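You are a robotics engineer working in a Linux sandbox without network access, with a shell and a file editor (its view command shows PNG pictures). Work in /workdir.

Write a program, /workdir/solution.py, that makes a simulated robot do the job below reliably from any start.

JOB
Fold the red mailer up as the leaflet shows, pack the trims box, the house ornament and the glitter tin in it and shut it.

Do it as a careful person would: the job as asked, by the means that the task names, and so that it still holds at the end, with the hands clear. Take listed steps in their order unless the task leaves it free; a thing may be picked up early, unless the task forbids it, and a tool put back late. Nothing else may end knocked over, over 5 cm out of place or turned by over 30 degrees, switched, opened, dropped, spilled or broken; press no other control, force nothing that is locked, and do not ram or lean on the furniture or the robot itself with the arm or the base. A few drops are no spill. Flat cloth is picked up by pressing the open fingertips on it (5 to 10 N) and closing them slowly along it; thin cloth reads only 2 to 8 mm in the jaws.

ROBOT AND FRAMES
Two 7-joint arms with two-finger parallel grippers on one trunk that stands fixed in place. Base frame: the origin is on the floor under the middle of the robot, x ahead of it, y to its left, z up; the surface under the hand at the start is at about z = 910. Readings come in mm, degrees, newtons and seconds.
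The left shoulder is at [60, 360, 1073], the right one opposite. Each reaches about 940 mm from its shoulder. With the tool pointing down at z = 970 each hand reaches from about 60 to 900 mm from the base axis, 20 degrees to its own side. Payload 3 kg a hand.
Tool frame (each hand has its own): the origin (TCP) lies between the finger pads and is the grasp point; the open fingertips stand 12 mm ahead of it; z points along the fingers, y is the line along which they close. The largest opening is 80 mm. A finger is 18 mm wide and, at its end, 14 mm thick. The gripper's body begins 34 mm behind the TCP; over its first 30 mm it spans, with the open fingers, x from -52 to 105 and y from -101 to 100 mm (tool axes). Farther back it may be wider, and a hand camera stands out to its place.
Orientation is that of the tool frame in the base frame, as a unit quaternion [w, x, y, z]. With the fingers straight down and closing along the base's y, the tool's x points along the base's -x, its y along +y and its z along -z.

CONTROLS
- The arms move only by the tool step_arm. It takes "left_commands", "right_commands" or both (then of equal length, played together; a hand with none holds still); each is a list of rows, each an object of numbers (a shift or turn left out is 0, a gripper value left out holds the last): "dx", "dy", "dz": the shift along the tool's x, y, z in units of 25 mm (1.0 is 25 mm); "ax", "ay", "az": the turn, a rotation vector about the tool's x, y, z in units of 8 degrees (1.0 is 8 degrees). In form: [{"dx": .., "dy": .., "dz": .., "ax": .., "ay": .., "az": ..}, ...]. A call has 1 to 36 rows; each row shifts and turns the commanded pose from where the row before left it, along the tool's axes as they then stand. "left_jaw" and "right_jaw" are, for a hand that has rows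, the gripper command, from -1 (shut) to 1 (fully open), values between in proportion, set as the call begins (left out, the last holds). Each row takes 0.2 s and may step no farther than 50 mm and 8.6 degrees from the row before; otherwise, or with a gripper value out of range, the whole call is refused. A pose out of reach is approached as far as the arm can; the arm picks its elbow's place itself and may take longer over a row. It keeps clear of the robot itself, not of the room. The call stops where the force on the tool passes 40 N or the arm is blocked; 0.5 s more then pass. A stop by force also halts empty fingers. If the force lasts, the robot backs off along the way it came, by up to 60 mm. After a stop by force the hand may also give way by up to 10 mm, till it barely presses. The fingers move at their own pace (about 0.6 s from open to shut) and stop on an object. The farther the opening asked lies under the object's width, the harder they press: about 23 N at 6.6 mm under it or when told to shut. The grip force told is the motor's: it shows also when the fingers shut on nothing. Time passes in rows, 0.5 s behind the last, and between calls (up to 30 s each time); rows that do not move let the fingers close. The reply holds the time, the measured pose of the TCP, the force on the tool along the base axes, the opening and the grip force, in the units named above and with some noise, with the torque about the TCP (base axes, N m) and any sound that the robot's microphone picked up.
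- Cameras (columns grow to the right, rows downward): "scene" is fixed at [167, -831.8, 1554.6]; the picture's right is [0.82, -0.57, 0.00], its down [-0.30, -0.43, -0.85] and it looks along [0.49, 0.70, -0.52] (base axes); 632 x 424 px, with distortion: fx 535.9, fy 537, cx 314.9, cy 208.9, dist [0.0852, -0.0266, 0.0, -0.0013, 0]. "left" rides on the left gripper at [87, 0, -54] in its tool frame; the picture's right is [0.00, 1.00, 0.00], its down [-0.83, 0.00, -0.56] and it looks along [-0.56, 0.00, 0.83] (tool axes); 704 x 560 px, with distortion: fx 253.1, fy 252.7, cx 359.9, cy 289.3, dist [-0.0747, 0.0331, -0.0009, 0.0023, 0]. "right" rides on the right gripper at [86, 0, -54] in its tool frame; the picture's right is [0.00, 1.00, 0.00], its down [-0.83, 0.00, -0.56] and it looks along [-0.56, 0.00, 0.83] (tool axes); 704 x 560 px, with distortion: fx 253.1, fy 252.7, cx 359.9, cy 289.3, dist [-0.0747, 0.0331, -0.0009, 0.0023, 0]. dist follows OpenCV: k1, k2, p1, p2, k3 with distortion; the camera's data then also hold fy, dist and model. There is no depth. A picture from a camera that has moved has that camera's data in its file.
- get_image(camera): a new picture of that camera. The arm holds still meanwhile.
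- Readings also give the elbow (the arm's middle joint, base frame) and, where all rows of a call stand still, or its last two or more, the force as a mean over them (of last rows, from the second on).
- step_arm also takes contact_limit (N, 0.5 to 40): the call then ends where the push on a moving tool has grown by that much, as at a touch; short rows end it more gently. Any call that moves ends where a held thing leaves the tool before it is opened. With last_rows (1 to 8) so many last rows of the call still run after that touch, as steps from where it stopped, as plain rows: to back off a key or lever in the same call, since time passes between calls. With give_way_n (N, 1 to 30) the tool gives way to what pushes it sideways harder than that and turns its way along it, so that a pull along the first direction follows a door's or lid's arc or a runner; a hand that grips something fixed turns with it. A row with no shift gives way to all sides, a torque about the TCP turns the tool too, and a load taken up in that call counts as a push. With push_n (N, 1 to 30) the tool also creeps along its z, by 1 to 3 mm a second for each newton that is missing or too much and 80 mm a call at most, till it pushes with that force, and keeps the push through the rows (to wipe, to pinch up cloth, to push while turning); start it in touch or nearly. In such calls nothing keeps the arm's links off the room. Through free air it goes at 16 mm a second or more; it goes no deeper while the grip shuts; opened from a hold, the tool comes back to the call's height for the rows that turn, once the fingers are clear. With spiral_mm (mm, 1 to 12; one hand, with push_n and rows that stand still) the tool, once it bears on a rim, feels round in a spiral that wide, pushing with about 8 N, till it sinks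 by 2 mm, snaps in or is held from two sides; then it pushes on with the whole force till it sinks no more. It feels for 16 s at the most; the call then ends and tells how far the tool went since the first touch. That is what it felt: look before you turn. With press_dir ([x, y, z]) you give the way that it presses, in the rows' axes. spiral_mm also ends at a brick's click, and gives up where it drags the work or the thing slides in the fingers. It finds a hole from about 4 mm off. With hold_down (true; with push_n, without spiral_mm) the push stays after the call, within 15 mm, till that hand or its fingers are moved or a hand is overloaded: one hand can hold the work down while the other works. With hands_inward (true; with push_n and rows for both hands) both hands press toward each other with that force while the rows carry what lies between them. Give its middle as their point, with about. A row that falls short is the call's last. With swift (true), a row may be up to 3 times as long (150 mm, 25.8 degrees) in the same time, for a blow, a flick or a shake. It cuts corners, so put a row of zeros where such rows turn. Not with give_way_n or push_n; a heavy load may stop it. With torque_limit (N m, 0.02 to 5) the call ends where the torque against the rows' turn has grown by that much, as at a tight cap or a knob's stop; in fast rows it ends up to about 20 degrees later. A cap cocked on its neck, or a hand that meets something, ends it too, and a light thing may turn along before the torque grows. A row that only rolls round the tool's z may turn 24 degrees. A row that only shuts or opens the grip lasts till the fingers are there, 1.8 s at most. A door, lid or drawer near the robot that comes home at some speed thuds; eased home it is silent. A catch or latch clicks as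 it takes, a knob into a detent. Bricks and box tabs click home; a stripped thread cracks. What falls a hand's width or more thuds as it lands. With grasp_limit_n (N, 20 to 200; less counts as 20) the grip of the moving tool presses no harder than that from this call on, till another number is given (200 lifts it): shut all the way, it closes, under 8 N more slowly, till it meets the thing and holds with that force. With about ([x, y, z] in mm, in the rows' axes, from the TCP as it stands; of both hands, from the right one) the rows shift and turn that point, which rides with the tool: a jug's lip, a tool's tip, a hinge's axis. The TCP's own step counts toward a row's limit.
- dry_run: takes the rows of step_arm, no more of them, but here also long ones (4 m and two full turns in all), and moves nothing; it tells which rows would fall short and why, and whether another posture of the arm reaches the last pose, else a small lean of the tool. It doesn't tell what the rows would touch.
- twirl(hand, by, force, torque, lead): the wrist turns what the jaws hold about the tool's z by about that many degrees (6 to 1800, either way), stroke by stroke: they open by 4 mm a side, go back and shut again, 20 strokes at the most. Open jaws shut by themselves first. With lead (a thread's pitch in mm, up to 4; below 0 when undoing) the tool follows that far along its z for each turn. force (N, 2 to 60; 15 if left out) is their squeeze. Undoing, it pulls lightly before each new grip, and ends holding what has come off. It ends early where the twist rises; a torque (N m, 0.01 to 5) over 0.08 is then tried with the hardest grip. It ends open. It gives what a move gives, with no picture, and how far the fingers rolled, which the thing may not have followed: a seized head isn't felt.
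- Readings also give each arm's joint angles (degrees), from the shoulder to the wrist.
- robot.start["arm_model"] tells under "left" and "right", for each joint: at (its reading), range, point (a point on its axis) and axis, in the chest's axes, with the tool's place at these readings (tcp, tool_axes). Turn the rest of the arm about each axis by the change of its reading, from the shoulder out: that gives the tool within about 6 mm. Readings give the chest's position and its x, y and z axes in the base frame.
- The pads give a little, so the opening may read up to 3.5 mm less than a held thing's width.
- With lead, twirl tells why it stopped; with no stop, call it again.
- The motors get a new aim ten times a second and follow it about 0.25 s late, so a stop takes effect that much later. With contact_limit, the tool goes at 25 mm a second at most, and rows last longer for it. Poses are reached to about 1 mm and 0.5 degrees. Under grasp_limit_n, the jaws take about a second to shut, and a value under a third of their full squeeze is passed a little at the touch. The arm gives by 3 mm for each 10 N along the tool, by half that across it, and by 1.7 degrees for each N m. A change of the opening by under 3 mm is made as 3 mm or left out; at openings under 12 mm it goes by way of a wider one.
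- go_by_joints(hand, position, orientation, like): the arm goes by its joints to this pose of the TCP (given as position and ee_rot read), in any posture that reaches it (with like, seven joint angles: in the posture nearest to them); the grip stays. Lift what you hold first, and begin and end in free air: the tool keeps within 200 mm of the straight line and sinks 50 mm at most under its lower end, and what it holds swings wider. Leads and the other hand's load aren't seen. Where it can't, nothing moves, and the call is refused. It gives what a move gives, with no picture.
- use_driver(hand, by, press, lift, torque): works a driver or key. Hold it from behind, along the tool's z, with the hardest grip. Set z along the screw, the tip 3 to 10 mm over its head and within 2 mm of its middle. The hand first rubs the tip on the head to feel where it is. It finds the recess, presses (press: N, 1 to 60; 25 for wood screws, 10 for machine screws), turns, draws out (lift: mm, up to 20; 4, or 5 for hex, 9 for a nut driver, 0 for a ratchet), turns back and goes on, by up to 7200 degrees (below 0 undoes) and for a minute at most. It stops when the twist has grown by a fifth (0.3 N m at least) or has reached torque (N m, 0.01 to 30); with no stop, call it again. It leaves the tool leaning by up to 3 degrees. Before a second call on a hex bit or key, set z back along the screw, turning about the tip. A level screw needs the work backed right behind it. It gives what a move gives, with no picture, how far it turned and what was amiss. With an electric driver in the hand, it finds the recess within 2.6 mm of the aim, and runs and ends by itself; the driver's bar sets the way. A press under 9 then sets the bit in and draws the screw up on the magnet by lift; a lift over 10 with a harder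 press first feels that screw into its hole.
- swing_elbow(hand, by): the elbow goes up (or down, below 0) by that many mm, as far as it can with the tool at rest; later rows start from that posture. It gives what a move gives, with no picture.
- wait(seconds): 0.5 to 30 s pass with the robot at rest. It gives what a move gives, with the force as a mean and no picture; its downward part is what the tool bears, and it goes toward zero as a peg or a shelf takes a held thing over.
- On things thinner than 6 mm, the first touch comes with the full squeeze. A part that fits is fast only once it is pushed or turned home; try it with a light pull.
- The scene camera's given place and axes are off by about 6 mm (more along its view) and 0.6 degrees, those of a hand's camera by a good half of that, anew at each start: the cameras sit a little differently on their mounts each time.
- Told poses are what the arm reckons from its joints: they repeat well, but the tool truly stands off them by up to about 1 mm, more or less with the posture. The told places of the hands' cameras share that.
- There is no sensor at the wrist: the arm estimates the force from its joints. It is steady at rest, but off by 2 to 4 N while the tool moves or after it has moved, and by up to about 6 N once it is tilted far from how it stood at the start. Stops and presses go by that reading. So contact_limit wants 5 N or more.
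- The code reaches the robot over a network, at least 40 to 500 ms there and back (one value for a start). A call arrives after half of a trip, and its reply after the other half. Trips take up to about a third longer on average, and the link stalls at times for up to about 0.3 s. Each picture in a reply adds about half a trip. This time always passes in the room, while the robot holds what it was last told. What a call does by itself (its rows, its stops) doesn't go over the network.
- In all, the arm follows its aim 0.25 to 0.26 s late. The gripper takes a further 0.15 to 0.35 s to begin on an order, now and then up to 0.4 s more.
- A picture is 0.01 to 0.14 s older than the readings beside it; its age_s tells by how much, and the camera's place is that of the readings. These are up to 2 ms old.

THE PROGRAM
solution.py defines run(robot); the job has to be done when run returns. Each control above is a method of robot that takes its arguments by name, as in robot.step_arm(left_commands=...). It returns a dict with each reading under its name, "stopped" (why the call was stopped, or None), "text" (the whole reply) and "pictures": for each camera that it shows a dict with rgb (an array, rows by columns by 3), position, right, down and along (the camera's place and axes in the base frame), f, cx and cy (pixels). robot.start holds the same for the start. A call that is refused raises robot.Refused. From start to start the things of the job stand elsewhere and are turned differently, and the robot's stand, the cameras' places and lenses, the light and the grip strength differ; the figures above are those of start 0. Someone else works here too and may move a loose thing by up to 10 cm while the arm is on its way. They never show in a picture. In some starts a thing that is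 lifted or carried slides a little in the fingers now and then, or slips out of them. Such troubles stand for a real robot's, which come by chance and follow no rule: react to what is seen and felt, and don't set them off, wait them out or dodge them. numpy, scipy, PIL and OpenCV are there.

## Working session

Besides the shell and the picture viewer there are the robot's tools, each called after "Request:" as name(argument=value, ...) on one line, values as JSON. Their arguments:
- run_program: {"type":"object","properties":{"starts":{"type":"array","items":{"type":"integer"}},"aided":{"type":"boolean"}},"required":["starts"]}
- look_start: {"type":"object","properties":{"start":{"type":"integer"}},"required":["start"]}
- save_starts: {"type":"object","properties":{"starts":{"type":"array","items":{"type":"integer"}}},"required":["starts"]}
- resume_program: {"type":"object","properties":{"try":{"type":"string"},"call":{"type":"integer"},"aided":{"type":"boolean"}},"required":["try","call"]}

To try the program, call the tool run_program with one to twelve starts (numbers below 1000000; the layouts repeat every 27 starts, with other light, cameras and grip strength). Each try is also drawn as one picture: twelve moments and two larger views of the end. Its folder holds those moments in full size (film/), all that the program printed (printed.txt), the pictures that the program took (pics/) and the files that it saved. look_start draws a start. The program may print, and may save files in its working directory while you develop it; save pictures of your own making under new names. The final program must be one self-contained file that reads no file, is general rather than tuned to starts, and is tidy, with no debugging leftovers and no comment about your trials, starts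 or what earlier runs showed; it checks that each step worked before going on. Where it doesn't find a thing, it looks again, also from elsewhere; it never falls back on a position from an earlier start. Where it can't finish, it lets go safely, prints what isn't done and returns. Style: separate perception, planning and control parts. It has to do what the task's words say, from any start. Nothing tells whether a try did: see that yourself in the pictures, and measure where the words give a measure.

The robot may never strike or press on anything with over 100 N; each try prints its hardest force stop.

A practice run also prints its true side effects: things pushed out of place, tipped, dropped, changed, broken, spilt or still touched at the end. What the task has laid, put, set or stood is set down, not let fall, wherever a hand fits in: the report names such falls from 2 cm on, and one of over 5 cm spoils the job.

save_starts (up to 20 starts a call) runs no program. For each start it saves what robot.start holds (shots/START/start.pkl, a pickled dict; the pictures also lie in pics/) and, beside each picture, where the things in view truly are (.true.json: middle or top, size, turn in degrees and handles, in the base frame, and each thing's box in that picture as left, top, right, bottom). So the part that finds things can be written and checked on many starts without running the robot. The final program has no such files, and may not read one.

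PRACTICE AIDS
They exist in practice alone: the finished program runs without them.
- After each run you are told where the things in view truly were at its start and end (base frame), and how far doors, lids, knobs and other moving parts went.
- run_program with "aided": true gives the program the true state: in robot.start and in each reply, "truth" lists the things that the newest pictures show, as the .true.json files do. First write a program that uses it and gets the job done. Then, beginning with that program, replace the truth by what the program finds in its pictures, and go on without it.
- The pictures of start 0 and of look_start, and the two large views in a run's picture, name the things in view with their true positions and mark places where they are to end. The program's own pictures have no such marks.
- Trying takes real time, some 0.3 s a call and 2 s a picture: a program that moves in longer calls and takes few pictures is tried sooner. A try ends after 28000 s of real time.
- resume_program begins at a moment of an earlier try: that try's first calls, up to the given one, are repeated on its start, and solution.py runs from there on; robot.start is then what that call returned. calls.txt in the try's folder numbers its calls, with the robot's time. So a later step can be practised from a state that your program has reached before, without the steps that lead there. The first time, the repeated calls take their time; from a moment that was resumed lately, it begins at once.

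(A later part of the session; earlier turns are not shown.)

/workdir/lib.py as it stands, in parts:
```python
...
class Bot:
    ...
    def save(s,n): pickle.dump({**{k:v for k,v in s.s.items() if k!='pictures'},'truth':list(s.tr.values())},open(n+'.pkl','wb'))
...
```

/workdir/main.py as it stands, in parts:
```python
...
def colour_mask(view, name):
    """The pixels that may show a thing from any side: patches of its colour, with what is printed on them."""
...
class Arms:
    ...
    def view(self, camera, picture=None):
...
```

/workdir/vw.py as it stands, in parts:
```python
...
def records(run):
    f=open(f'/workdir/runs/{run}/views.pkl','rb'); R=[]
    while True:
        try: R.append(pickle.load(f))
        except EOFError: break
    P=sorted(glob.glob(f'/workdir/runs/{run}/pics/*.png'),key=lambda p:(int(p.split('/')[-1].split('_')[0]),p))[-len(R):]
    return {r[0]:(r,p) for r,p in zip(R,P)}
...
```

```bash
cd /workdir; cat src/p7_fold.py; cat src/p8_run.py; cat vw.py; cat ed.py
```

```text
class Job(Layout):
    """The leaflet's steps and the packing. Each begins and ends with the hands at their lookouts."""

    TRIES = 10
    ELSEWHERE = ((0, 0), (0, 0), (20, 20), (-15, -20), (25, -10), (-15, 25))

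    def begin(self):
        """Looks again after a setback, and brings the mailer back to where the hands work best; or
        a little elsewhere, if they have lacked room or reach there."""
        if self.setbacks:
            self.look()
        ahead, aside = self.ELSEWHERE[self.cramps % len(self.ELSEWHERE)]
        aside *= (4 if "left inner" in self.world.locked else 1) * np.sign(130 - self.work_pose[1, 3])
        goal = shift(ahead, aside) @ self.work_pose
        off = inverse(goal) @ self.world.mailer
        if np.linalg.norm(off[:2, 3]) > 15 or abs(yaw_of(off)) > 9:
            hand = "right" if self.world.state["y"] < 130 else "left"
            pose = self.hold_side(hand) if self.world.state["left wing"] > 45 else self.hold_front(hand, 30, 44)
            self.arms.move({each: [goal @ mirrored(pose if each == hand else LOOKOUTS[0], side)]
                            for each, side in SIDES.items()}, step=10)
            self.world.expect(goal)
            self.let_go(hand)
            self.look()

    def raise_front_wall(self):
        self.look()
        if self.world.state["front"] < 20 and self.setbacks:
            self.lay_out()
            self.look()
        if self.world.state["front"] < 78:
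            self.lift_front_wall(0 if self.world.state["front"] < 60 else 40)
        self.require(["front"], 78, 95)
        self.work_pose = self.room.handy_pose(self.work_pose[1, 3])

    def lift_front_wall(self, first):
        """Lifts the wall, from that angle on, and creases it well past upright."""
        start = shift(y=-30) @ front_lift(first, 5)
        self.arms.take_posture("right", ELBOW_OUT)
        self.approach("left", raised(BASE_HOLD, 70), jaw=OPEN)
        self.approach("right", raised(start, 100), start, jaw=OPEN)
        self.check_place("left")
        self.hold_down("left", BASE_HOLD)
        self.go("right", front_lift(first, 5), step=8)
        self.go("right", *[front_lift(a) for a in (*range(0, 30, 3), *range(30, 141, 5)) if a >= first])
        angle = self.crease("right", "front", front_lift, FRONT_FINGER, range(146, 176, 3), 148)
        self.go("right", *[front_lift(a, 3) for a in range(angle - 5, 70, -5)])
        self.arms.forget("right")
        self.go("right", shift(60, 0, 80) @ self.here("right"))
        self.arms.ease_off("left", 80)
        self.look({"front": 84, "right front ear": -5, "left front ear": -5})

    def raise_back_wall(self):
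        self.begin()
        if self.world.state["back"] < 76:
            self.crease_back_wall(self.world.state["back"])
        self.require(["back"], 76, 95)

    def crease_back_wall(self, angle):
        """Raises the wall from that angle, by the lid, and creases it well past upright."""
        if angle < 40:
            self.lift_by_wing(max(angle, 0))
            self.hold_down("right", MIDDLE_HOLD)
            self.go("left", *[folded(("back", a)) @ wing_pinch(10) for a in (*range(58, 77, 3), *range(73, 54, -3))])
            self.arms.ease_off("right", 90)
            self.go("right", raised(FLAP_HOLD, 70), raised(FLAP_HOLD, 50))
            self.arms.forget("right")
            angle = 55
        else:
            self.approach("right", raised(FLAP_HOLD, 70), jaw=60)
            self.approach("left", shift(x=70) @ lid_lever(angle - 6), lid_lever(angle - 6), jaw=OPEN)
        self.hold_down("right", FLAP_HOLD)
        self.go("left", lid_lever(angle), jaw=OPEN, step=12)
        self.go("left", *map(lid_lever, sweep(angle + 3, 143, 4)))
        self.arms.ease_off("right", 120)
        way = [shift(110, 0, 65) @ back_press(125), raised(back_press(125), 30)]
        self.go("right", *way, back_press(122), jaw=0, settle=True)
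        self.go("right", *map(back_press, range(126, 151, 3)))
        angle = self.crease("right", "back", back_press, FRONT_PAD, sweep(153, 168, 2.5), 148.5)
        self.go("right", *map(back_press, np.arange(angle - 4, 122, -4)), *way[::-1], shift(90, 0, 35) @ way[0])
        self.arms.forget("right")
        self.go("left", *map(lid_lever, range(140, 73, -6)))
        self.go("left", shift(x=70) @ self.here("left"), settle=True)
        self.look({"back": 83, "lid": 0, "right back ear": -8, "left back ear": -8})

    def lift_by_wing(self, back):
        """Rolls the blank up by its front wall so that the left hand can pinch a wing, and lays it
        down again with the lid raised. back: the back wall's angle so far."""
        def wing(roll, pitch, fold, *pinch):
            return tipped(roll, -END_U, pitch) @ folded(("back", max(fold, back))) @ wing_pinch(*pinch)

        def over_base(pitch):
            return shift(*apply(tipped(0, 1, pitch), (30, -3, CARD)) - (30, -3, CARD)) @ MIDDLE_HOLD

        catch, shares = wing(26, -11, 0, 0, -47, -10, 165), sweep(0, 1, 1 / 15)[1:]
        self.approach("left", backed(catch, 70), jaw=OPEN)
        grip = self.hold_front("right", 30)
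        self.go("right", *[tipped(26 * k, END_U, 5 * k) @ grip for k in sweep(0.1, 1, 0.1)])
        self.go("left", catch, step=10)
        self.go_both(right=[tipped(26 - 26 * k, END_U, 5 + 5 * k) @ grip for k in shares],
                     left=[wing(26 - 26 * k, 43 * k - 11, 10 * k, 10 * k, 47 * k - 47, 15 * k - 10, 165 + 18 * k)
                           for k in shares])
        self.shut_on_card("left")
        self.let_go("right", 50, 70)
        self.go("right", raised(over_base(32), 60), raised(over_base(32), 2), jaw=60)
        self.go_both(right=[raised(over_base(32 - 32 * k), 1) for k in shares],
                     left=[wing(0, 32 - 32 * k, 10 + 46 * k, 10) for k in shares])

    def fold_ears(self, hand):
        self.begin()
        state = self.world.state
        ears = {f"{hand} back ear": self.fold_back_ear, f"{hand} front ear": self.fold_front_ear}
        open_ears = [ear for ear in ears if state[ear] < 58]
        if open_ears:
            self.hold_front(OTHER[hand], 72, 54, 29)
            for ear in open_ears:
                ears[ear](hand, state[PANELS[ear][0]])
            self.let_go(OTHER[hand])
            self.look({**dict.fromkeys(open_ears, 70), "back": state["back"] - 2})
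        self.require(ears, 58, 100)

    def fold_back_ear(self, hand, wall):
        def beside(skew, out, off):
            way = folded(("back", wall), ("back ear", 32))[:3, :3] @ (out, 0, off)
            return shift(*way) @ back_ear_pinch(32, wall, skew)

        self.approach(hand, raised(beside(25, 65, 8), 50), beside(25, 50, 8), jaw=OPEN)
        self.go(hand, beside(25, 17, 8), beside(25, 15, -6), beside(38, 0, -6), step=10)
        self.go(hand, back_ear_pinch(32, wall), jaw=0)
        self.shut_on_card(hand)
        self.go(hand, *[back_ear_pinch(a, np.interp(a, (32, 50), (wall, 80))) for a in sweep(38, 90, 6)])
        self.go(hand, *[shift(x=-4) @ back_ear_pinch(90, 80)] * 3, jaw=14)
        pushing = back_ear_pinch(90, 80, 27)
        self.go(hand, shift(x=-8) @ pushing, shift(x=-36) @ pushing, step=5)
        way_out = ((-28, -9, 0), (-14, -15, 1), (4, -17, 2), (14, -17, 4), (14, -30, 50))
        self.go(hand, *[shift(*offset) @ pushing for offset in way_out], step=8)
        self.arms.forget(hand)

    def fold_front_ear(self, hand, wall):
        start, end = front_ear_pinch(22, wall), front_ear_pinch(122, wall)
        self.go(hand, shift(x=45) @ backed(start, 90), backed(start, 70), jaw=60, settle=True)
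        self.go(hand, start, step=15)
        self.arms.set_jaws(hand, 5.5)
        self.go(hand, *[front_ear_pinch(a, wall) for a in sweep(27, 122, 5.3)])
        self.go(hand, *[end @ shift(y=7)] * 2, jaw=14)
        self.go(hand, *[end @ shift(y=10)] * 2)
        self.go(hand, *[front_ear_pinch(a, wall) for a in sweep(122, 76, 6.6)])
        self.let_go(hand, 24)
        self.go(hand, shift(60, 0, 40) @ self.here(hand))

    def roll_side(self, hand):
        if not self.setbacks:
            self.arms.clicks = 0
        self.begin()
        if f"{hand} inner" in self.world.locked:
            return
        if self.world.state[f"{hand} outer"] > 80:
            self.approach(hand, raised(side_pinch(28, 46), 80), side_pinch(28, 46), jaw=34)
            self.lock_side(hand)
        elif hand == "right":
            self.roll_first_side()
        else:
            self.roll_second_side()
        self.look()

    def roll_first_side(self):
        """The right side, with both walls held upright so that their ears let the top down."""
        grip = self.hold_front("left", 45)
        self.raise_side("right", grip, END_U)
        self.go("left", folded(("front", 90 - self.world.state["front"])) @ grip, step=3)
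        self.go("right", *map(side_roll, range(68, 153, 4)))
        self.let_go("left", 20)
        self.go("left", shift(40, 0, 170) @ self.here("left"), shift(30, -40, 70) @ lid_prop(90), jaw=0)
        self.go("left", raised(lid_prop(63), 50), lid_prop(63))
        slack = self.arms.force("left")
        self.go("left", lid_prop(91), step=10)
        try:
            if np.linalg.norm(self.arms.force("left") - slack) > 8:      # the back ear is caught on the top's end
                self.go("right", *map(side_roll, (*range(148, 131, -4), *range(132, 153, 4))))
            self.roll_inner_wall("right")
        finally:
            self.go("left", lid_prop(86), raised(lid_prop(86), 55), shift(120, -100, 55) @ lid_prop(86))
            self.arms.forget("left")
        self.lock_side("right")

    def roll_second_side(self):
        """The left side, whose ears are pressed in further first, now that the walls are stiff."""
        grip = self.hold_front("right", 58)
        for wall in ("back", "front"):
            near = shift(x=18) @ ear_press(wall, 70)
            clear = shift(25, -15 * (wall == "back"), 45) @ near
            self.retire("left")
            self.approach("left", clear, near, jaw=OPEN)
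            self.go("left", *[ear_press(wall, a) for a in (*range(62, 163, 5), *range(155, 60, -8))], near, clear)
            self.arms.forget("left")
        self.retire("left")
        self.raise_side("left", grip, 100)
        self.go("left", *map(side_roll, range(68, 153, 4)))
        self.let_go("right", 20)
        self.go("right", shift(120, 0, 40) @ self.here("right"))
        self.arms.forget("right")
        self.roll_inner_wall("left")
        self.lock_side("left")

    def raise_side(self, hand, grip, pivot):
        """Rolls the mailer up for a finger to get under the side flap, which stays on the finger as
        the mailer is laid down again."""
        roll, shares = bearing(np.sqrt((pivot + 220) ** 2 - 140 ** 2), 140), sweep(0, 1, 1 / 15)[1:]
        under = side_catch(roll, -pivot, 0, 30)
        self.go(hand, make_pose(LOBBY, under), jaw=ROLL_OPENING)
        self.go(hand, shift(36, 0, 35) @ under, settle=True)
        self.go(OTHER[hand], *[tipped(roll * k, pivot) @ grip for k in sweep(0.1, 1, 0.1)])
        self.go(hand, under, step=15)
        paths = {OTHER[hand]: [tipped(roll - roll * k, pivot) @ grip for k in shares],
                 hand: [side_catch(roll - roll * k, -pivot, 65 * k * (0.7 + 0.3 * k), 30 - 30 * k) for k in shares]}
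        with suppress(Blocked):
            self.go_both(**paths, contact_limit=22)
            if self.arms.force(OTHER[hand])[2] < 12:
                return
        self.arms.forget(OTHER[hand])            # that hand keeps the mailer in place till the flap is free
        self.arms.go_back()
        self.let_go(OTHER[hand])
        raise Trouble("the mailer has slid in the fingers")

    def roll_inner_wall(self, hand):
        self.go(hand, *map(side_roll, range(156, 237, 4)))
        if self.arms.force(hand)[2] > 14:
            raise Trouble(f"the {hand} wall didn't roll in")
        for opening in (38, 28):
            self.go(hand, *[side_pinch(opening, 49, 18)] * 3, jaw=opening)
        self.go(hand, *[side_pinch(14, 46)] * 3, jaw=18)

    def lock_side(self, hand):
        """Pinches the inner wall to the outer one, time and again, and presses its tabs into the slots."""
        arms = self.arms
        for pinches in range(24):
            self.go(hand, *[side_pinch(11, 46)] * 4, jaw=0)
            if arms.opening(hand) < 5:
                self.let_go(hand)
                raise Trouble(f"the {hand} wall isn't between the fingers")
            if arms.opening(hand) < 9.7 + 0.03 * pinches:
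                self.go(hand, *[side_pinch(11, 42)] * 2, jaw=14)
                arms.set_jaws(hand, 8.6)
                self.press_wall(hand, 31, lambda: arms.clicks)
            if arms.clicks:
                break
            arms.set_jaws(hand, arms.opening(hand) + 5, rows=2)
        arms.forget(hand)
        self.go(hand, *[side_pinch(11, 42)] * 2, jaw=16)
        self.press_wall(hand, 30, lambda: arms.force(hand)[2] > 24)
        self.let_go(hand)
        if not arms.clicks:
            raise Trouble(f"the {hand} wall's tabs didn't click home")
        self.world.state.update(rolled_side(hand), front=88, back=89)
        self.world.locked.update(rolled_side(hand))

    def press_wall(self, hand, force, enough):
        """Presses on the side wall's top with the palm, with up to that force, till it is enough."""
        z = 34.0
        for _ in range(7):
            self.go(hand, *[side_pinch(11, z)] * 3)
            if enough():
                break
            z -= np.clip((force - self.arms.force(hand)[2]) / 2, -2, 6)
        self.go(hand, *[side_pinch(11, 41)] * 3)

    def pack(self, name):
        world = self.world
        if self.setbacks:
            for hand in SIDES:
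                self.stand_by(hand)
            self.look()
            self.seek(name)
        if not self.is_packed(name):
            self.begin()
            self.put_in(name)
        world.packed[name] = inverse(world.mailer) @ world.things[name]
        self.look()

    def put_in(self, name):
        """Lays a thing in its slot; or in the middle, on top, if another has slipped out of its own."""
        arms, world = self.arms, self.world
        strays = sum(abs(pose[0, 3] - SLOT_U * SLOTS[other]) > 9 for other, pose in world.packed.items())
        side = 0 if strays else SLOTS[name]
        hand, grasp = self.pick_up(name, plain=True)
        facing = turn("z", -90 - yaw_of(grasp))
        end = world.mailer @ raised(slot_pose(side), (0, 3, 20)[strays]) @ facing @ grasp
        lean = np.clip(world.state["back"] + world.state["lid"] + world.state["tuck"] / 5 - 90, 0, 6)

        def over(height, way):                   # the hand goes up and down along the lid, which may lean forward
            return shift(*world.mailer[:3, :3] @ (-side * way, -height * sin(lean), height)) @ end

        self.carry(hand, name, grasp, shift(*-20 * world.mailer[:3, 1]) @ over(95, 12), over(84, 12))
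        self.check_place(*SIDES)
        arms.move({hand: [over(12, 8), over(2, 0), end]}, step=12, carrying=True)
        width = arms.opening(hand)
        arms.move({hand: [end] * 4}, {hand: width + 7})
        world.things[name] = world.mailer @ shift(SLOT_U * side, 3, CARD) @ facing
        arms.forget(hand)
        if side:                                 # the inner finger nudges it out, to make room for the third
            arms.move({hand: [end, end, over(0, -1.5), over(0, -3), over(0, -3)]}, {hand: width - 1})
            arms.move({hand: [over(0, 1.5)] * 2}, {hand: width + 5})
        arms.move({hand: [over(25, 6), over(90, 12), over(90, 12)]}, step=15)
        arms.forget(hand)
        if not world.track_thing([arms.view(hand)], name) or not self.is_packed(name):
            raise Trouble(f"the {name} isn't seen in the box")

    def is_packed(self, name):
        u, v, _ = apply(inverse(self.world.mailer), self.world.things[name][:3, 3])
        return abs(u) < OUTER_U - 20 and abs(v) < BACK_V - 15

    def fold_wings(self):
        self.work_pose = self.room.handy_pose(min(self.work_pose[1, 3], 100))
        self.begin()
        for hand in ("left", "right"):
            if self.world.state[f"{hand} wing"] < 86:
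                self.fold_wing(hand)
        self.require(["left wing", "right wing"], 86, 105)

    def fold_wing(self, hand):
        self.hold_front(OTHER[hand], 42, 44)
        start = shift(y=12) @ wing_press(0)
        self.approach(hand, shift(50, -50, 60) @ start, shift(45, 0, 20) @ start, start, jaw=OPEN)
        self.go(hand, *map(wing_press, (*range(0, 100, 6), *range(102, 175, 4), *range(168, 70, -8))),
                shift(30, -20, 20) @ wing_press(72))
        self.arms.forget(hand)
        self.let_go(OTHER[hand], distance=110)
        self.look({f"{hand} wing": 91})

    def fold_tuck(self):
        self.begin()
        state = self.world.state
        if state["tuck"] < 42:
            self.crease_tuck(state["lid"], state["tuck"])
        self.require(["tuck"], 42)

    def hold_left_wall(self):
        self.approach("left", shift(90, 0, 90) @ TOP_HOLD, raised(TOP_HOLD, 20), jaw=70)
        self.check_place("left")
        self.hold_down("left", TOP_HOLD, 18)

    def leave_left_wall(self):
        self.arms.ease_off("left", 8)
        self.go("left", shift(70, 0, 30) @ self.here("left"))
        self.arms.forget("left")

    def crease_tuck(self, lid, angle):
        """Pinches the tuck flap, which stands at that angle, and folds it with the lid drawn back."""
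        start, first = tuck_pinch(lid, angle), max(angle, 15 - lid)
        self.approach("right", shift(30, -40, 10) @ backed(start, 50), backed(start, 50), jaw=50)
        self.hold_left_wall()
        self.go("right", start, step=15)
        self.go("right", *[tuck_pinch(lid, first)] * 3, jaw=0)
        self.shut_on_card("right")
        self.go("right", *[tuck_pinch(lid - (lid + 11) * k, first + (102 - first) * k) for k in sweep(0, 1, 1 / 17)])
        rest = max(lid - 40, 0)
        self.go("right", *[tuck_pinch(rest - (rest + 11) * k, 54 + 48 * k) for k in sweep(7 / 8, 0, 1 / 8)])
        self.let_go("right", 30, 45)
        self.leave_left_wall()
        self.look({"lid": rest, "tuck": 50})

    def clear_side_walls(self):
        """Draws things that have slid to a side wall out of the way of the lid's wings."""
        world = self.world
        for _ in range(4):
            name = max(world.packed, key=world.outer_edge)
            last, excess = world.packed[name], world.outer_edge(name) - (WING_U - CARD)
            if excess < 0 or world.state["lid"] > 12:
                return
            hand, start = "right" if last[0, 3] > 0 else "left", thing_drag(abs(last[0, 3]) - 17)
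            end, way = shift(x=-excess - 5) @ start, (shift(0, -30, 110), shift(0, -7, 45), shift(z=4))
            self.approach(hand, way[0] @ start, jaw=OPEN)
            self.check_place(*SIDES)
            self.go(hand, way[1] @ start, way[2] @ start, step=12, settle=True)
            self.go(hand, raised(start, -3), raised(start, -3), raised(end, -3), raised(end, -3), way[2] @ end, step=2)
            self.go(hand, way[1] @ end, way[0] @ end, step=15)
            self.arms.forget(hand)
            self.look()
            if world.packed[name] is last:       # it lies under another thing and can't be measured
                world.packed[name] = shift(x=-SIDES[hand] * (excess + 5)) @ last

    def shut_lid(self):
        if self.setbacks:
            self.fold_tuck()
        self.clear_side_walls()
        lid, tuck = self.world.state["lid"], self.world.state["tuck"]
        inside = lid > 80 or lid > 58 and tuck > 90
        stroke = list(map(lid_press, sweep(lid - 4, 93, 0.9))) if inside else closing_stroke(lid, min(tuck, 75))
        self.approach("right", shift(40, -70, 35) @ stroke[0], raised(stroke[0], 25), jaw=STRADDLE)
        self.hold_left_wall()
        self.go("right", *stroke, *stroke[-1:] * 10, step=10)
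        felt = min(lid_reached(self.here("right", True)), 91)
        self.go("right", raised(stroke[-1], 90), step=10)
        self.arms.forget("right")
        self.leave_left_wall()
        self.look({"lid": felt, "tuck": 179 - felt})
        if felt < 88:
            raise Trouble(f"the lid resists at {felt:.0f} degrees")
        self.require(["lid"], 87)

    def steps(self):
        return [("find the mailer and the things", self.survey),
                ("lay the blank out", self.lay_out),
                ("raise the front wall", self.raise_front_wall),
                ("raise the back wall", self.raise_back_wall),
                *[(f"fold the {hand} ears in", partial(self.fold_ears, hand)) for hand in ("left", "right")],
                *[(f"roll the {hand} wall in", partial(self.roll_side, hand)) for hand in ("right", "left")],
                *[(f"pack the {name}", partial(self.pack, name)) for name in SLOTS],
                ("fold the lid's wings", self.fold_wings),
                ("fold the tuck flap", self.fold_tuck),
                ("shut the lid", self.shut_lid)]

    def attempt(self, name, step):
        """Does a step. After a trouble the hands go back to free air and the step begins anew, with
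        a new look. Tells whether it got done."""
        self.cramps = 0
        for self.setbacks in range(self.TRIES):
            try:
                step()
                return True
            except Trouble as trouble:
                print(f"Trying to {name}: {trouble}.")
                self.cramps += isinstance(trouble, OutOfReach)
                self.arms.go_back()
        return False

    def give_up(self):
        """Leaves the hands open and clear of everything."""
        for hand in SIDES:
            with suppress(Trouble):
                self.arms.set_jaws(hand, OPEN)
                self.stand_by(hand)


def run(robot):
    job = Job(robot)
    steps = job.steps()
    for index, (name, step) in enumerate(steps):
        if not job.attempt(name, step):
            job.give_up()
            print("Not done:", "; ".join(name for name, _ in steps[index:]))
            return
    print("The mailer is folded, packed and shut.")
"""vw.views(run) -> {call: (View, state, things, truth)} from a dev run"""
import pickle,glob,numpy as np
from PIL import Image
from main import *
def records(run):
    f=open(f'/workdir/runs/{run}/views.pkl','rb'); R=[]
    while True:
        try: R.append(pickle.load(f))
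        except EOFError: break
    P=sorted(glob.glob(f'/workdir/runs/{run}/pics/*.png'),key=lambda p:(int(p.split('/')[-1].split('_')[0]),p))[-len(R):]
    return {r[0]:(r,p) for r,p in zip(R,P)}
def view(rec):
    (n,c,pic,rd,st,th,tr),p=rec
    class Rb: start=rd
    return Arms(Rb).view(c,{**pic,'rgb':np.array(Image.open(p).convert('RGB'))}),st,th,tr
def sub(f,*pairs):
    f='/workdir/src/'+f if not f.startswith('/') else f
    s=open(f).read()
    for a,b in pairs:
        assert s.count(a)>=1,(f,a); s=s.replace(a,b)
    open(f,'w').write(s)
```

```bash
cd /workdir; cat > t53.py <<'EOF'
import vw, sys, numpy as np, cv2
from main import *
run=sys.argv[1]; calls=[int(c) for c in sys.argv[2:]]
R=vw.records(run)
ims=[]
for c in calls:
    v,st,th,tr=vw.view(R[c])
    m=colour_mask(v,'house ornament')
    a=np.uint8(np.clip(v.rgb,0,255))
    b=a.copy(); b[m>0]=(255,0,255)
    ims.append(np.vstack([a,b]))
    print(c,R[c][0][1],{k:np.round(p[:3,3]) for k,p in th.items()})
from PIL import Image
Image.fromarray(np.hstack(ims)).save('view/h1.png')
EOF
python t53.py 168_start131 466 497 501; ls runs/168_start131; grep -n "fallen\|TROUBLE\|HELD\|INBOX" runs/168_start131/log.txt | head -30
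```

```text
466 right {'trims box': array([563., 246., 913.]), 'house ornament': array([ 676., -222.,  910.]), 'glitter tin': array([ 559., -165.,  910.])}
497 left {'trims box': array([563., 246., 913.]), 'house ornament': array([548., 242., 910.]), 'glitter tin': array([ 559., -165.,  910.])}
501 left {'trims box': array([563., 246., 913.]), 'house ornament': array([548., 242., 910.]), 'glitter tin': array([ 559., -165.,  910.])}
calls.txt
film
film.png
job0.pkl
job1.pkl
job10.pkl
job11.pkl
job12.pkl
job13.pkl
job2.pkl
job3.pkl
job4.pkl
job5.pkl
job6.pkl
job7.pkl
job8.pkl
job9.pkl
log.txt
pics
printed.txt
solution.py
survey.pkl
views.pkl
15:  .#30 t=62 pick_up>grip:1970 r p[513 -55 927] F[0 0 2] w49.3 g33  HELD[3.1 0.2 7.3] tilt 0 | [ 35  10  -2 129  12  38 -78]
17:  .#31 t=63 pick_up>grip:1971 r p[513 -57 958] F[0 0 0] w49.3 g33  HELD[ 3.7 -0.2  6.7] tilt 0 | [ 35   7  -2 128  10  42 -77]
19:  .#35 t=72 park>carry:2034 r p[ 676 -220  958] F[0 2 0] w49.3 g33  HELD[ 3.4 -0.1  7.4] tilt 0 | [  13   25   -1  100    3   62 -169]
21:  .#36 t=74 lay_out>park:2049 r p[ 673 -220  928] F[0 3 2] w49.3 g33  HELD[2.6 0.1 7.4] tilt 0 | [  13   26   -1  102    2   58 -169]
285:  .#414 t=676 pick_up>grip:1970 r p[ 763 -148  926] F[0 3 1] w48.5 g33  HELD[-0.9 -0.5  7.3] tilt 0 | [ -5  42  27  86 -20  51  -6]
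287:  .#415 t=678 pick_up>grip:1971 r p[ 761 -151  958] F[0 1 0] w48.5 g33  HELD[-1.1 -0.5  7.1] tilt 0 | [ -6  39  28  86 -19  54  -7]
289:  .#418 t=688 put_in>carry:2034 r p[ 560  226 1024] F[ 1 -2  2] w48.5 g33  HELD[-1.2 -0.   7.4] tilt 20 | [ 22  37  33  85 -16  44  58]
290:  .#419 t=688 put_in>carry:2034 r p[ 560  225 1023] F[ 1 -2  1] w48.5 g33  HELD[-1.3 -0.5  6.5] tilt 20 | [ 22  37  33  85 -16  44  58]
293:  .#423 t=692 pack>put_in:2412 r p[560 238 941] F[1 0 1] w48.5 g33  HELD[-1.6 -0.1  7.7] tilt 20 | [ 25  45  30  85 -21  37  61]
295:  #424 INBOX trims box [-51.1   5.1  -1. ]
296:  .#424 t=694 pack>put_in:2414 r p[560 238 941] F[1 0 2] w55.4 g0  HELD[-0.  -0.4 20.3] tilt 0 | [ 25  45  30  85 -21  37  61]
297:  #425 INBOX trims box [-54.1   5.1  -2. ]
298:  .#425 t=696 pack>put_in:2418 r p[560 241 941] F[0 1 2] w47.5 g0  HELD[-0.4 -0.5 20.2] tilt 0 | [ 26  45  30  84 -21  37  61]
299:  .#426 t=697 pack>put_in:2419 r p[561 237 941] F[0 1 2] w53.5 g0  HELD[ 0.4  3.1 21. ] tilt 0 | [ 25  45  30  85 -21  36  61]
312:  .#446 t=729 pick_up>grip:1970 r p[ 672 -221  927] F[ 2  2 -1] w49.3 g33  HELD[4.  1.  7.8] tilt 0 | [  -2   27   17  102   -7   58 -163]
314:  .#447 t=731 pick_up>grip:1971 r p[ 674 -221  959] F[ 2  1 -1] w49.3 g33  HELD[3.6 0.2 7.4] tilt 0 | [  -3   25   17  101   -6   62 -163]
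316:  .#450 t=740 put_in>carry:2034 r p[528 -98 959] F[-1  2  0] w49.3 g33  HELD[ 3.7 -0.3  7.9] tilt 20 | [ 22   9  13 124 -23  55  22]
320:== TROUBLE #452 the thing left the fingers
340: #493 fallen house ornament True 0.63 h75 [548 242  15] true [528 -55 935 -30  90]
345: #501 fallen house ornament True 0.80 h0 [562 247 -95] true [528 -55 935 -30  90]
356:  .#518 t=868 pick_up>grip:1970 r p[ 560 -164  926] F[-1  1  0] w49.9 g33  HELD[-0.5  0.5  7.5] tilt 0 | [ 128  -46 -100  123  -54   65 -176]
358:  .#519 t=870 pick_up>grip:1971 r p[ 560 -163  959] F[-2  2 -1] w49.9 g33  HELD[-0.2  0.3  7.6] tilt 0 | [ 126  -45  -96  122  -51   68 -177]
363:  .#524 t=880 put_in>carry:2034 r p[528 -97 958] F[1 1 0] w49.9 g33  HELD[-0.1 -0.2  7.3] tilt 1 | [ 145  -14 -115  129  -21   44   38]
365:== TROUBLE #525 a move of the right hand is out of reach
367:  .#527 t=888 go_back:1646 r p[ 545 -130  959] F[-1  2  0] w49.9 g33  HELD[-0.2  0.8  7.6] tilt 0 | [ 129  -56  -91  121  -60   75 -168]
369:  .#528 t=890 go_back:1646 r p[ 560 -163  958] F[0 2 0] w49.9 g33  HELD[-0.5  0.1  7.4] tilt 0 | [ 125  -56  -91  121  -60   76 -172]
371:  .#529 t=891 go_back:1646 r p[ 560 -164  927] F[1 1 2] w49.9 g33  HELD[-0.2 -0.   7.7] tilt 0 | [ 127  -57  -95  122  -63   73 -172]
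372:  .#530 t=893 go_back:1646 r p[ 560 -164  927] F[1 1 1] w49.9 g32  HELD[-0.2 -0.   7.7] tilt 0 | [ 127  -57  -95  122  -63   73 -172]
399:  .#575 t=980 pick_up>grip:1970 r p[ 560 -163  927] F[-1  0  0] w49.9 g33  HELD[-0.1  0.5  7.9] tilt 0 | [ -12   13   34  127  -12   46 -203]
401:  .#576 t=981 pick_up>grip:1971 r p[ 560 -163  958] F[-1  2 -1] w49.9 g33  HELD[0.1 1.  7.4] tilt 1 | [ -13   10   36  126   -9   50 -205]
```

View /workdir/view/h1.png

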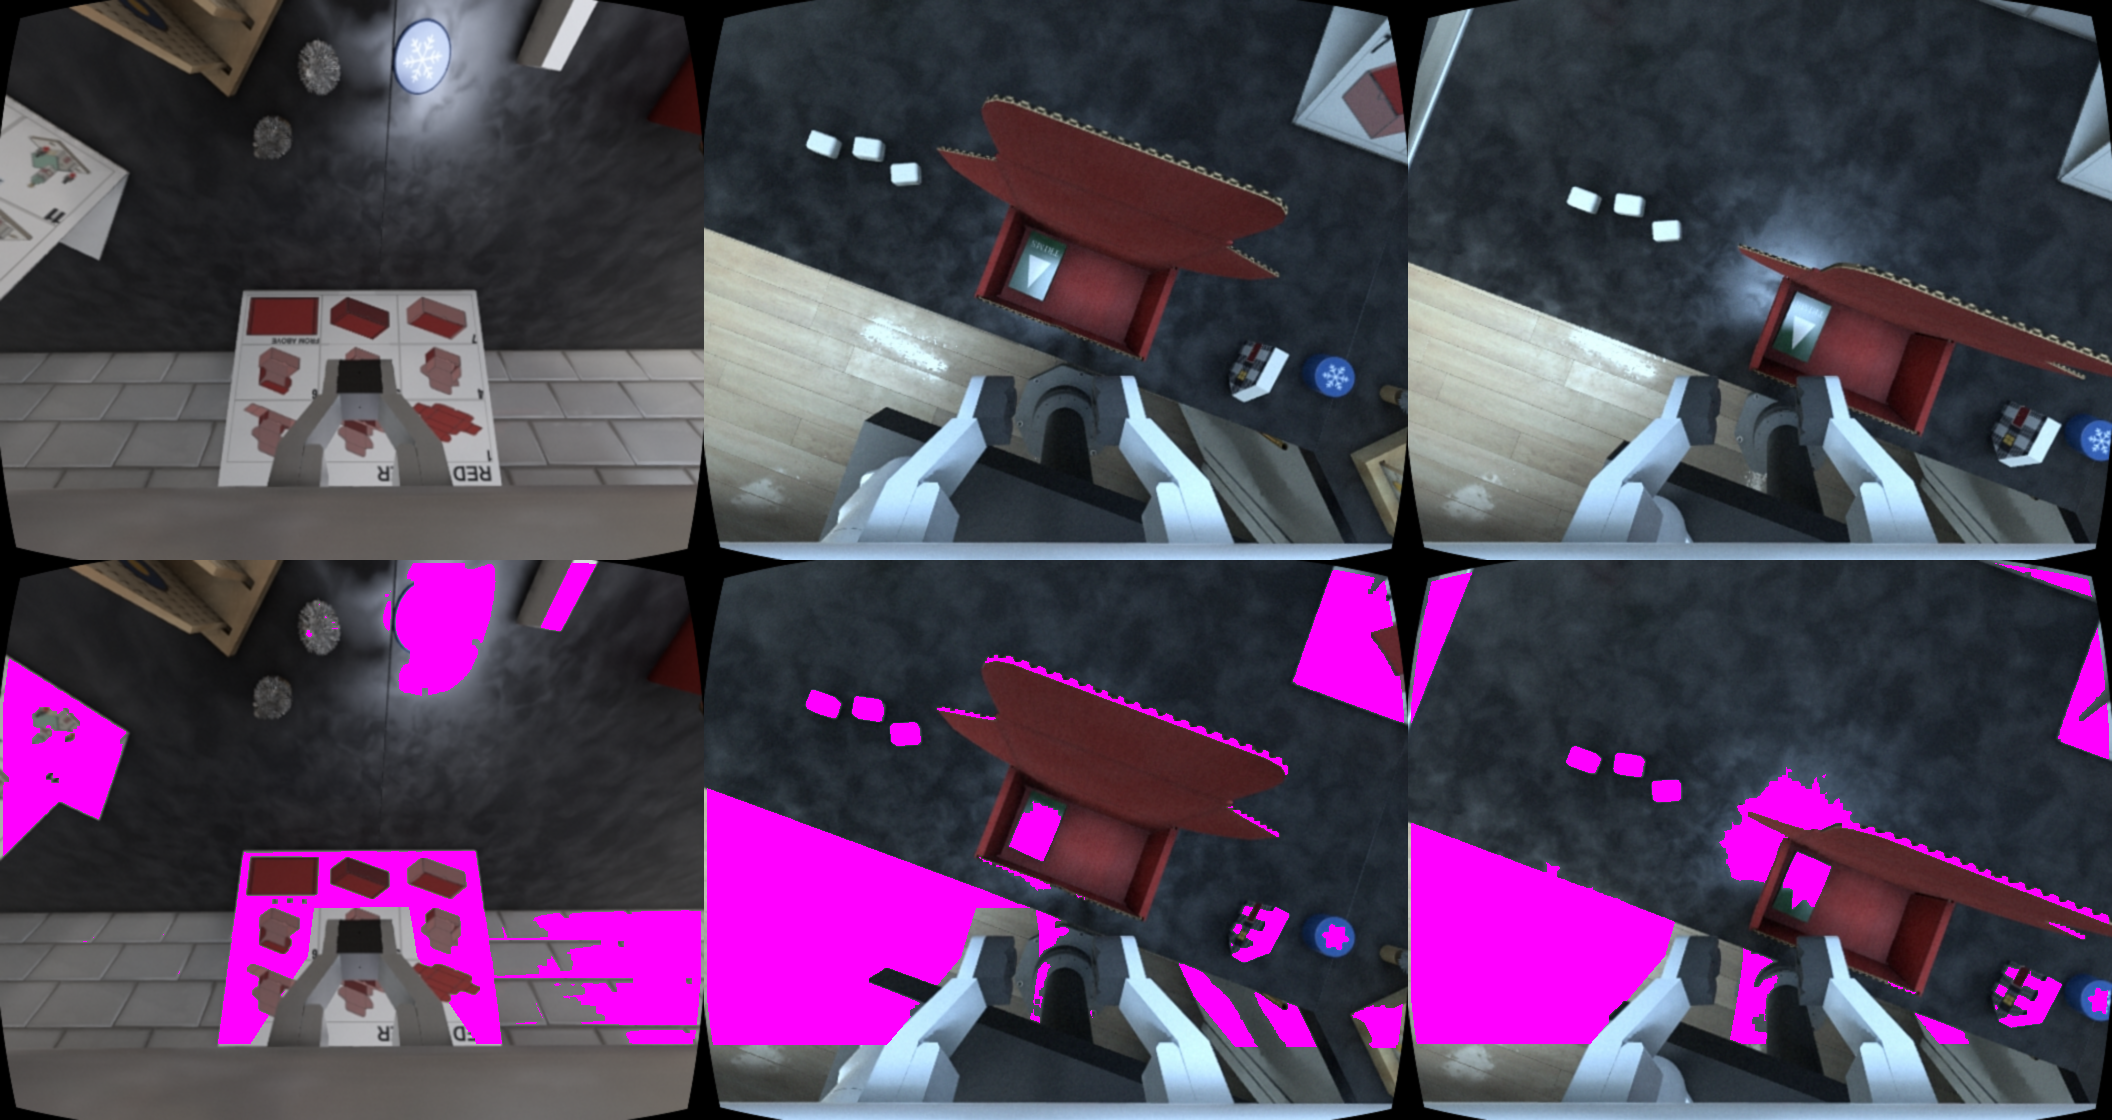

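```bash
cd /workdir; grep -l "fallen" runs/*/log.txt | while read f; do echo "$f"; grep "fallen" $f | head -8; done; cat dev.py | sed -n 1,200p
```

```text
runs/116_start41/log.txt
 #473 fallen trims box True 0.67 h80 [ 760 -195   86] true [ 759 -194  950  -90   90]
 #510 fallen trims box True 0.85 h0 [ 706 -195   93] true [ 709 -195  919  -90  180]
 #518 fallen trims box True 0.72 h0 [ 710 -194   92] true [ 709 -195  919  -90  180]
 #523 fallen trims box True 0.85 h0 [ 708 -194   92] true [ 709 -195  919  -90  180]
 #541 fallen trims box True 0.72 h0 [589 140  90] true [571 136 922 -92 180]
 #699 fallen glitter tin True 0.74 h0 [ 715 -195    7] true [ 715 -197  919  113  180]
 #707 fallen glitter tin True 0.71 h0 [ 715 -197   -1] true [ 715 -197  919  113  180]
 #719 fallen glitter tin True 0.87 h0 [ 714 -195   10] true [ 715 -197  919  113  180]
runs/133_start81/log.txt
 #480 fallen house ornament True 0.75 h75 [525 194 170] true [515  91 922 -90   0]
 #488 fallen house ornament True 0.81 h0 [527 195 -96] true [515  91 922 -90   0]
runs/153_start122/log.txt
 #620 fallen trims box True 0.78 h50 [538 -32   0] true [537 -32 935 -90  90]
 #629 fallen trims box True 0.66 h0 [519 -41  90] true [537 -32 935 -90  90]
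 #644 fallen trims box True 0.63 h0 [538 -42  84] true [537 -32 935 -90  90]
 #685 fallen trims box True 0.81 h50 [538 -32   0] true [537 -32 935 -90  90]
 #694 fallen trims box True 0.64 h0 [521 -42  90] true [537 -32 935 -90  90]
 #709 fallen trims box True 0.64 h0 [537 -43  84] true [537 -32 935 -90  90]
 #750 fallen trims box True 0.81 h50 [538 -32   0] true [537 -32 935 -90  90]
 #759 fallen trims box True 0.65 h0 [521 -41  89] true [537 -32 935 -90  90]
runs/154_start122/log.txt
 #620 fallen trims box True 0.90 h50 [538 -32   0] true [537 -32 935 -90  90]
 #629 fallen trims box True 0.78 h50 [539 -32   2] true [537 -32 935 -90  90]
 #677 fallen trims box True 0.88 h50 [538 -31  -1] true [537 -32 935 -90  90]
 #686 fallen trims box True 0.78 h50 [537 -31   2] true [537 -32 935 -90  90]
 #734 fallen trims box True 0.90 h50 [538 -32   0] true [537 -32 935 -90  90]
 #743 fallen trims box True 0.78 h50 [539 -32   2] true [537 -32 935 -90  90]
 #808 fallen trims box True 0.90 h0 [538 -67  90] true [537 -66 919  90 180]
 #817 fallen trims box True 0.86 h0 [536 -66  91] true [537 -66 919  90 180]
runs/157_start138/log.txt
 #464 fallen trims box True 0.65 h50 [538  62 136] true [542  50 948 -89  45]
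 #473 fallen trims box True 0.72 h0 [536  45  98] true [542  50 948 -89  45]
runs/168_start111/log.txt
 #514 fallen house ornament True 0.80 h50 [ 433 -533  -42] true [539 -92 919 -95 180]
 #523 fallen house ornament True 0.69 h0 [540 -93  82] true [539 -92 919 -95 180]
 #539 fallen house ornament True 0.73 h0 [ 657 -653  -47] true [539 -92 919 -95 180]
 #580 fallen house ornament True 0.80 h50 [ 433 -533  -42] true [539 -92 919 -95 180]
 #589 fallen house ornament True 0.68 h0 [539 -93  85] true [539 -92 919 -95 180]
 #604 fallen house ornament True 0.78 h0 [ 235 -286   -4] true [539 -92 919 -95 180]
 #611 fallen house ornament True 0.70 h0 [ 393 -573  150] true [539 -92 919 -95 180]
 #616 fallen house ornament True 0.74 h0 [ 377 -546   56] true [539 -92 919 -95 180]
runs/168_start119/log.txt
 #638 fallen glitter tin True 0.92 h0 [ 566 -115   27] true [ 565 -115  919  -52  180]
 #647 fallen glitter tin True 0.87 h0 [ 568 -115    6] true [ 565 -115  919  -52  180]
 #660 fallen glitter tin True 0.88 h0 [ 564 -114    6] true [ 565 -115  919  -52  180]
 #663 fallen glitter tin True 0.86 h0 [ 564 -114   20] true [ 565 -115  919  -52  180]
 #677 fallen glitter tin True 0.78 h0 [565 203 -15] true [559 201 922 -88 180]
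runs/168_start131/log.txt
 #493 fallen house ornament True 0.63 h75 [548 242  15] true [528 -55 935 -30  90]
 #501 fallen house ornament True 0.80 h0 [562 247 -95] true [528 -55 935 -30  90]
"""dev wrapper: logs estimates against truth, saves the job at each step"""
import sys,pickle,traceback,glob,time
sys.path.insert(0,'/workdir')
import main; from main import *
np.set_printoptions(precision=1,suppress=True,linewidth=200)
F=[]
def log(*a):
    if not F: F.append(open('log.txt','w'))
    print(*a,file=F[0],flush=True)
def where():
    f=[x for x in traceback.extract_stack() if x.filename.endswith('main.py') and x.name not in('move','go','go_both','<listcomp>','set_jaws','attempt')]
    return '>'.join(x.name for x in f[-2:])+':%d'%f[-1].lineno if f else ''
short=lambda n:''.join(w[0] for w in n.split())
class Proxy:
    def __init__(s,r,n=0): s.r=r; s.n=n; s.Refused=r.Refused; s.start=r.start; s.tr={}; s.raw=[(c,p,{k:v for k,v in r.start.items() if k!='pictures'}) for c,p in r.start.get('pictures',{}).items()]; s.last=r.start; s.all=[]; s.note(r.start)
    def note(s,x):
        for t in x.get('truth') or []:
            o=s.tr.get(t['name'])
            if o and t['name'] in (*THINGS,'red mailer') and np.linalg.norm(np.subtract(t['centre'],o['centre']))>12: log('  .#%d MOVED'%s.n,t['name'],np.round([*o['centre'],o['yaw']]).astype(int),'->',np.round([*t['centre'],t['yaw'],t.get('tilt',0)]).astype(int),'since',o['n'])
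            s.tr[t['name']]={**t,'n':s.n}; s.all.append(t)
    def inside(s,x):
        T={t['name']:t for t in x.get('truth') or []}; m=T.get('red mailer'); L=s.__dict__.setdefault('ins',{})
        if not m: return
        if m.get('tilt',0)>2 and L: log('  .#%d mailer tilt'%s.n,m['tilt'])
        if m.get('tilt',0)>2: return
        for name in THINGS:
            if name in T:
                P=inverse(flat_pose(*m['centre'],m['yaw']))@flat_pose(*T[name]['centre'],T[name]['yaw']); q=np.array([P[0,3],P[1,3],wrap(yaw_of(P),180)*(name!='glitter tin')])
                if abs(P[0,3])>90 or abs(P[1,3])>50 or P[2,3]>15: continue
                if name not in L or np.abs(q-L[name]).max()>2: log('  #%d INBOX'%s.n,name,q); L[name]=q
    def dry_run(s,**k):
        x=s.r.dry_run(**k); s.n+=1
        if not x['text'].startswith('every row'): log('  #%d DRY'%s.n,where(),x['text'][:230].replace('\n',' '))
        return x
    def get_image(s,**k):
        x=s.r.get_image(**k); s.n+=1; s.note(x)
        s.vlog(k['camera'],x)
        if s.raw is not None: s.raw.append((k['camera'],x['pictures'][k['camera']],{a:b for a,b in s.last.items() if a!='pictures'}))
        return x
    def vlog(s,c,x):
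        with open('views.pkl','ab') as f: pickle.dump((s.n,c,{a:b for a,b in x['pictures'][c].items() if a!='rgb'},{a:b for a,b in s.last.items() if a not in('pictures','text','truth')},dict(s.job.world.state),dict(s.job.world.things),x.get('truth')),f)
    def step_arm(s,**k):
        x=s.last=s.r.step_arm(**k); s.n+=1; s.note(x); s.inside(x); H=[h for h in SIDES if h+'_commands' in k]
        ang=' '.join(short(t['name'][11:])+'=%d'%t['now'] for t in x.get('truth') or [] if 'now' in t and 'mailer' in t['name'] and abs(t['now'])>1.5 and abs(t['now']-89.5)>2)
        for t in x.get('truth') or []:
            for h in H:
                if t['name'] in THINGS and 40<x[h+'_gripper_width']<56:
                    P=make_pose(x[h+'_position'],Rotation.from_quat(np.roll(x[h+'_ee_rot'],-1)).as_matrix()); q=apply(inverse(P),t['centre'])
                    if np.linalg.norm(q)<50: ang+=' HELD%s tilt %d'%(q,t.get('tilt',0))
        heard=[l for l in x['text'].splitlines() if l.startswith('heard')]
        log('  .#%d t=%.0f'%(s.n,x['t']),where(),*['%s p%s F%s w%.1f g%.0f'%(h[0],np.round(x[h+'_position']).astype(int),np.round(x[h+'_force']).astype(int),x[h+'_gripper_width'],x[h+'_finger_force']) for h in H],ang,'|',*[str(np.round(x[h+'_joint angles']).astype(int)) for h in H])
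        if x['stopped'] or heard: log('  #%d'%s.n,where(),(x['stopped'] or '')[:110],*heard)
        return x
    def __getattr__(s,name):
        def f(**k): x=s.last=getattr(s.r,name)(**k); s.n+=1; s.note(x); log('  #%d'%s.n,name,where(),x['stopped'] or '',*[str(np.round(x[h+'_joint angles']).astype(int)) for h in SIDES]); return x
        return f
def start(robot,first=0,last=99,src=None,patch=None,at=None,call=None,trouble=False):
    job=Job(robot); n=0
    if src:
        d=pickle.load(open('/workdir/runs/%s/job%d.pkl'%(src,first if at is None else at),'rb')); n=d.pop('n'); job.__dict__.update(d); job.arms.reading=robot.start; job.world.__dict__.setdefault('rests',{})
        if call: n=call; job.arms.aim={h:job.arms.pose(h) for h in SIDES}
    p=job.arms.robot=Proxy(robot,n); p.job=job; p.raw=None if src else p.raw; W=World
    def report(self,tag,st=None,share=0):
        st=st or self.state; m=p.tr.get('red mailer'); o=[]
        for name in CREASES:
            t=p.tr.get('red mailer '+{'front':'front wall','back':'back wall','tuck':'tuck flap'}.get(name,name.replace('outer','outer wall').replace('inner','inner wall').replace('top','wall top').replace('wing','lid wing')))
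            if t and p.n-t['n']<4 and (abs(t['now']-st[name])>2.5 or abs(t['now'])>15 and abs(t['now']-90)>1.5): o.append('%s=%d%+.0f'%(short(name),t['now'],st[name]-t['now']))
            elif not t and abs(st[name])>15: o.append('%s~%d'%(short(name),st[name]))
        log(' #%d'%p.n,tag,'%.2f'%share,np.round([st['x'],st['y'],st['yaw']]).astype(int),'err',np.array([st['x']-m['centre'][0],st['y']-m['centre'][1],wrap(st['yaw']-m['yaw'])]) if m else '',*o)
    def hook(cls,name,after):
        g=getattr(cls,name)
        def f(self,*a,**k): r=g(self,*a,**k); after(self,r,*a); return r
        setattr(cls,name,f)
    def thing(self,r,views,name):
        t=p.tr.get(name); P=self.things[name]
        log(' #%d'%p.n,name,r,np.round([*P[:2,3],yaw_of(P)]).astype(int),'err',(np.r_[P[:3,3]+[0,0,9]-t['centre'],wrap(yaw_of(P)-t['yaw'],180)],t['tilt']) if t else '', apply(inverse(self.mailer),t['centre']) if t else '')
    hook(W,'track',lambda self,r,*a:report(self,where().split(':')[0],*r)); hook(W,'calibrate',lambda self,r,*a:report(self,'calibrate')); hook(W,'track_thing',thing)
    hook(World,'locate',lambda self,r,*a:'drift' in where() and log(' #%d check'%p.n,traceback.extract_stack()[-5].name,'%.2f'%r[1],np.array([r[0][k]-self.state[k] for k in('x','y','yaw')]),'true',np.array([*p.tr['red mailer']['centre'][:2],p.tr['red mailer']['yaw']])-[self.state[k] for k in('x','y','yaw')] if 'red mailer' in p.tr else ''))
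    def fallen(self,r,views,name,*a):
        t=p.tr.get(name); P=self.things[name]; log(' #%d fallen'%p.n,name,r,'%.2f'%SF[0],'h%d'%self.standing_height(name),np.round([*P[:2,3],yaw_of(P)]).astype(int),'true',np.round([*t['centre'],t['yaw'],t['tilt']]).astype(int))
    SF=[0]; sf=main.search_fallen
    def sf2(*a): r=sf(*a); SF[0]=r[0]; return r
    main.search_fallen=sf2; hook(W,'find_fallen',fallen)
    gb=Arms.go_back
    def go_back(self): log('== TROUBLE #%d'%p.n,sys.exc_info()[1]); gb(self)
    Arms.go_back=go_back
    if patch: patch(job)
    for i,(name,step) in enumerate(job.steps()):
        if i<first: continue
        job.arms.robot=None; pickle.dump({**{k:v for k,v in job.__dict__.items() if not callable(v)},'n':p.n},open('job%d.pkl'%i,'wb')); job.arms.robot=p
        if i>=last: break
        log('== %d %s call %d t=%.0f'%(i,name,p.n,job.arms.reading['t']))
        if trouble and i==first:
            def step(step=step):
                if not job.setbacks: raise Trouble('resumed')
                step()
        try: ok=job.attempt(name,step)
        except Exception: log(traceback.format_exc()); raise
        if i==0 and p.raw: pickle.dump((p.raw,p.all),open('survey.pkl','wb')); p.raw=None
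        if not ok: log('== FAILED',name); return job
    log('== END call %d t=%.0f'%(p.n,job.arms.reading['t']))
    return job
```

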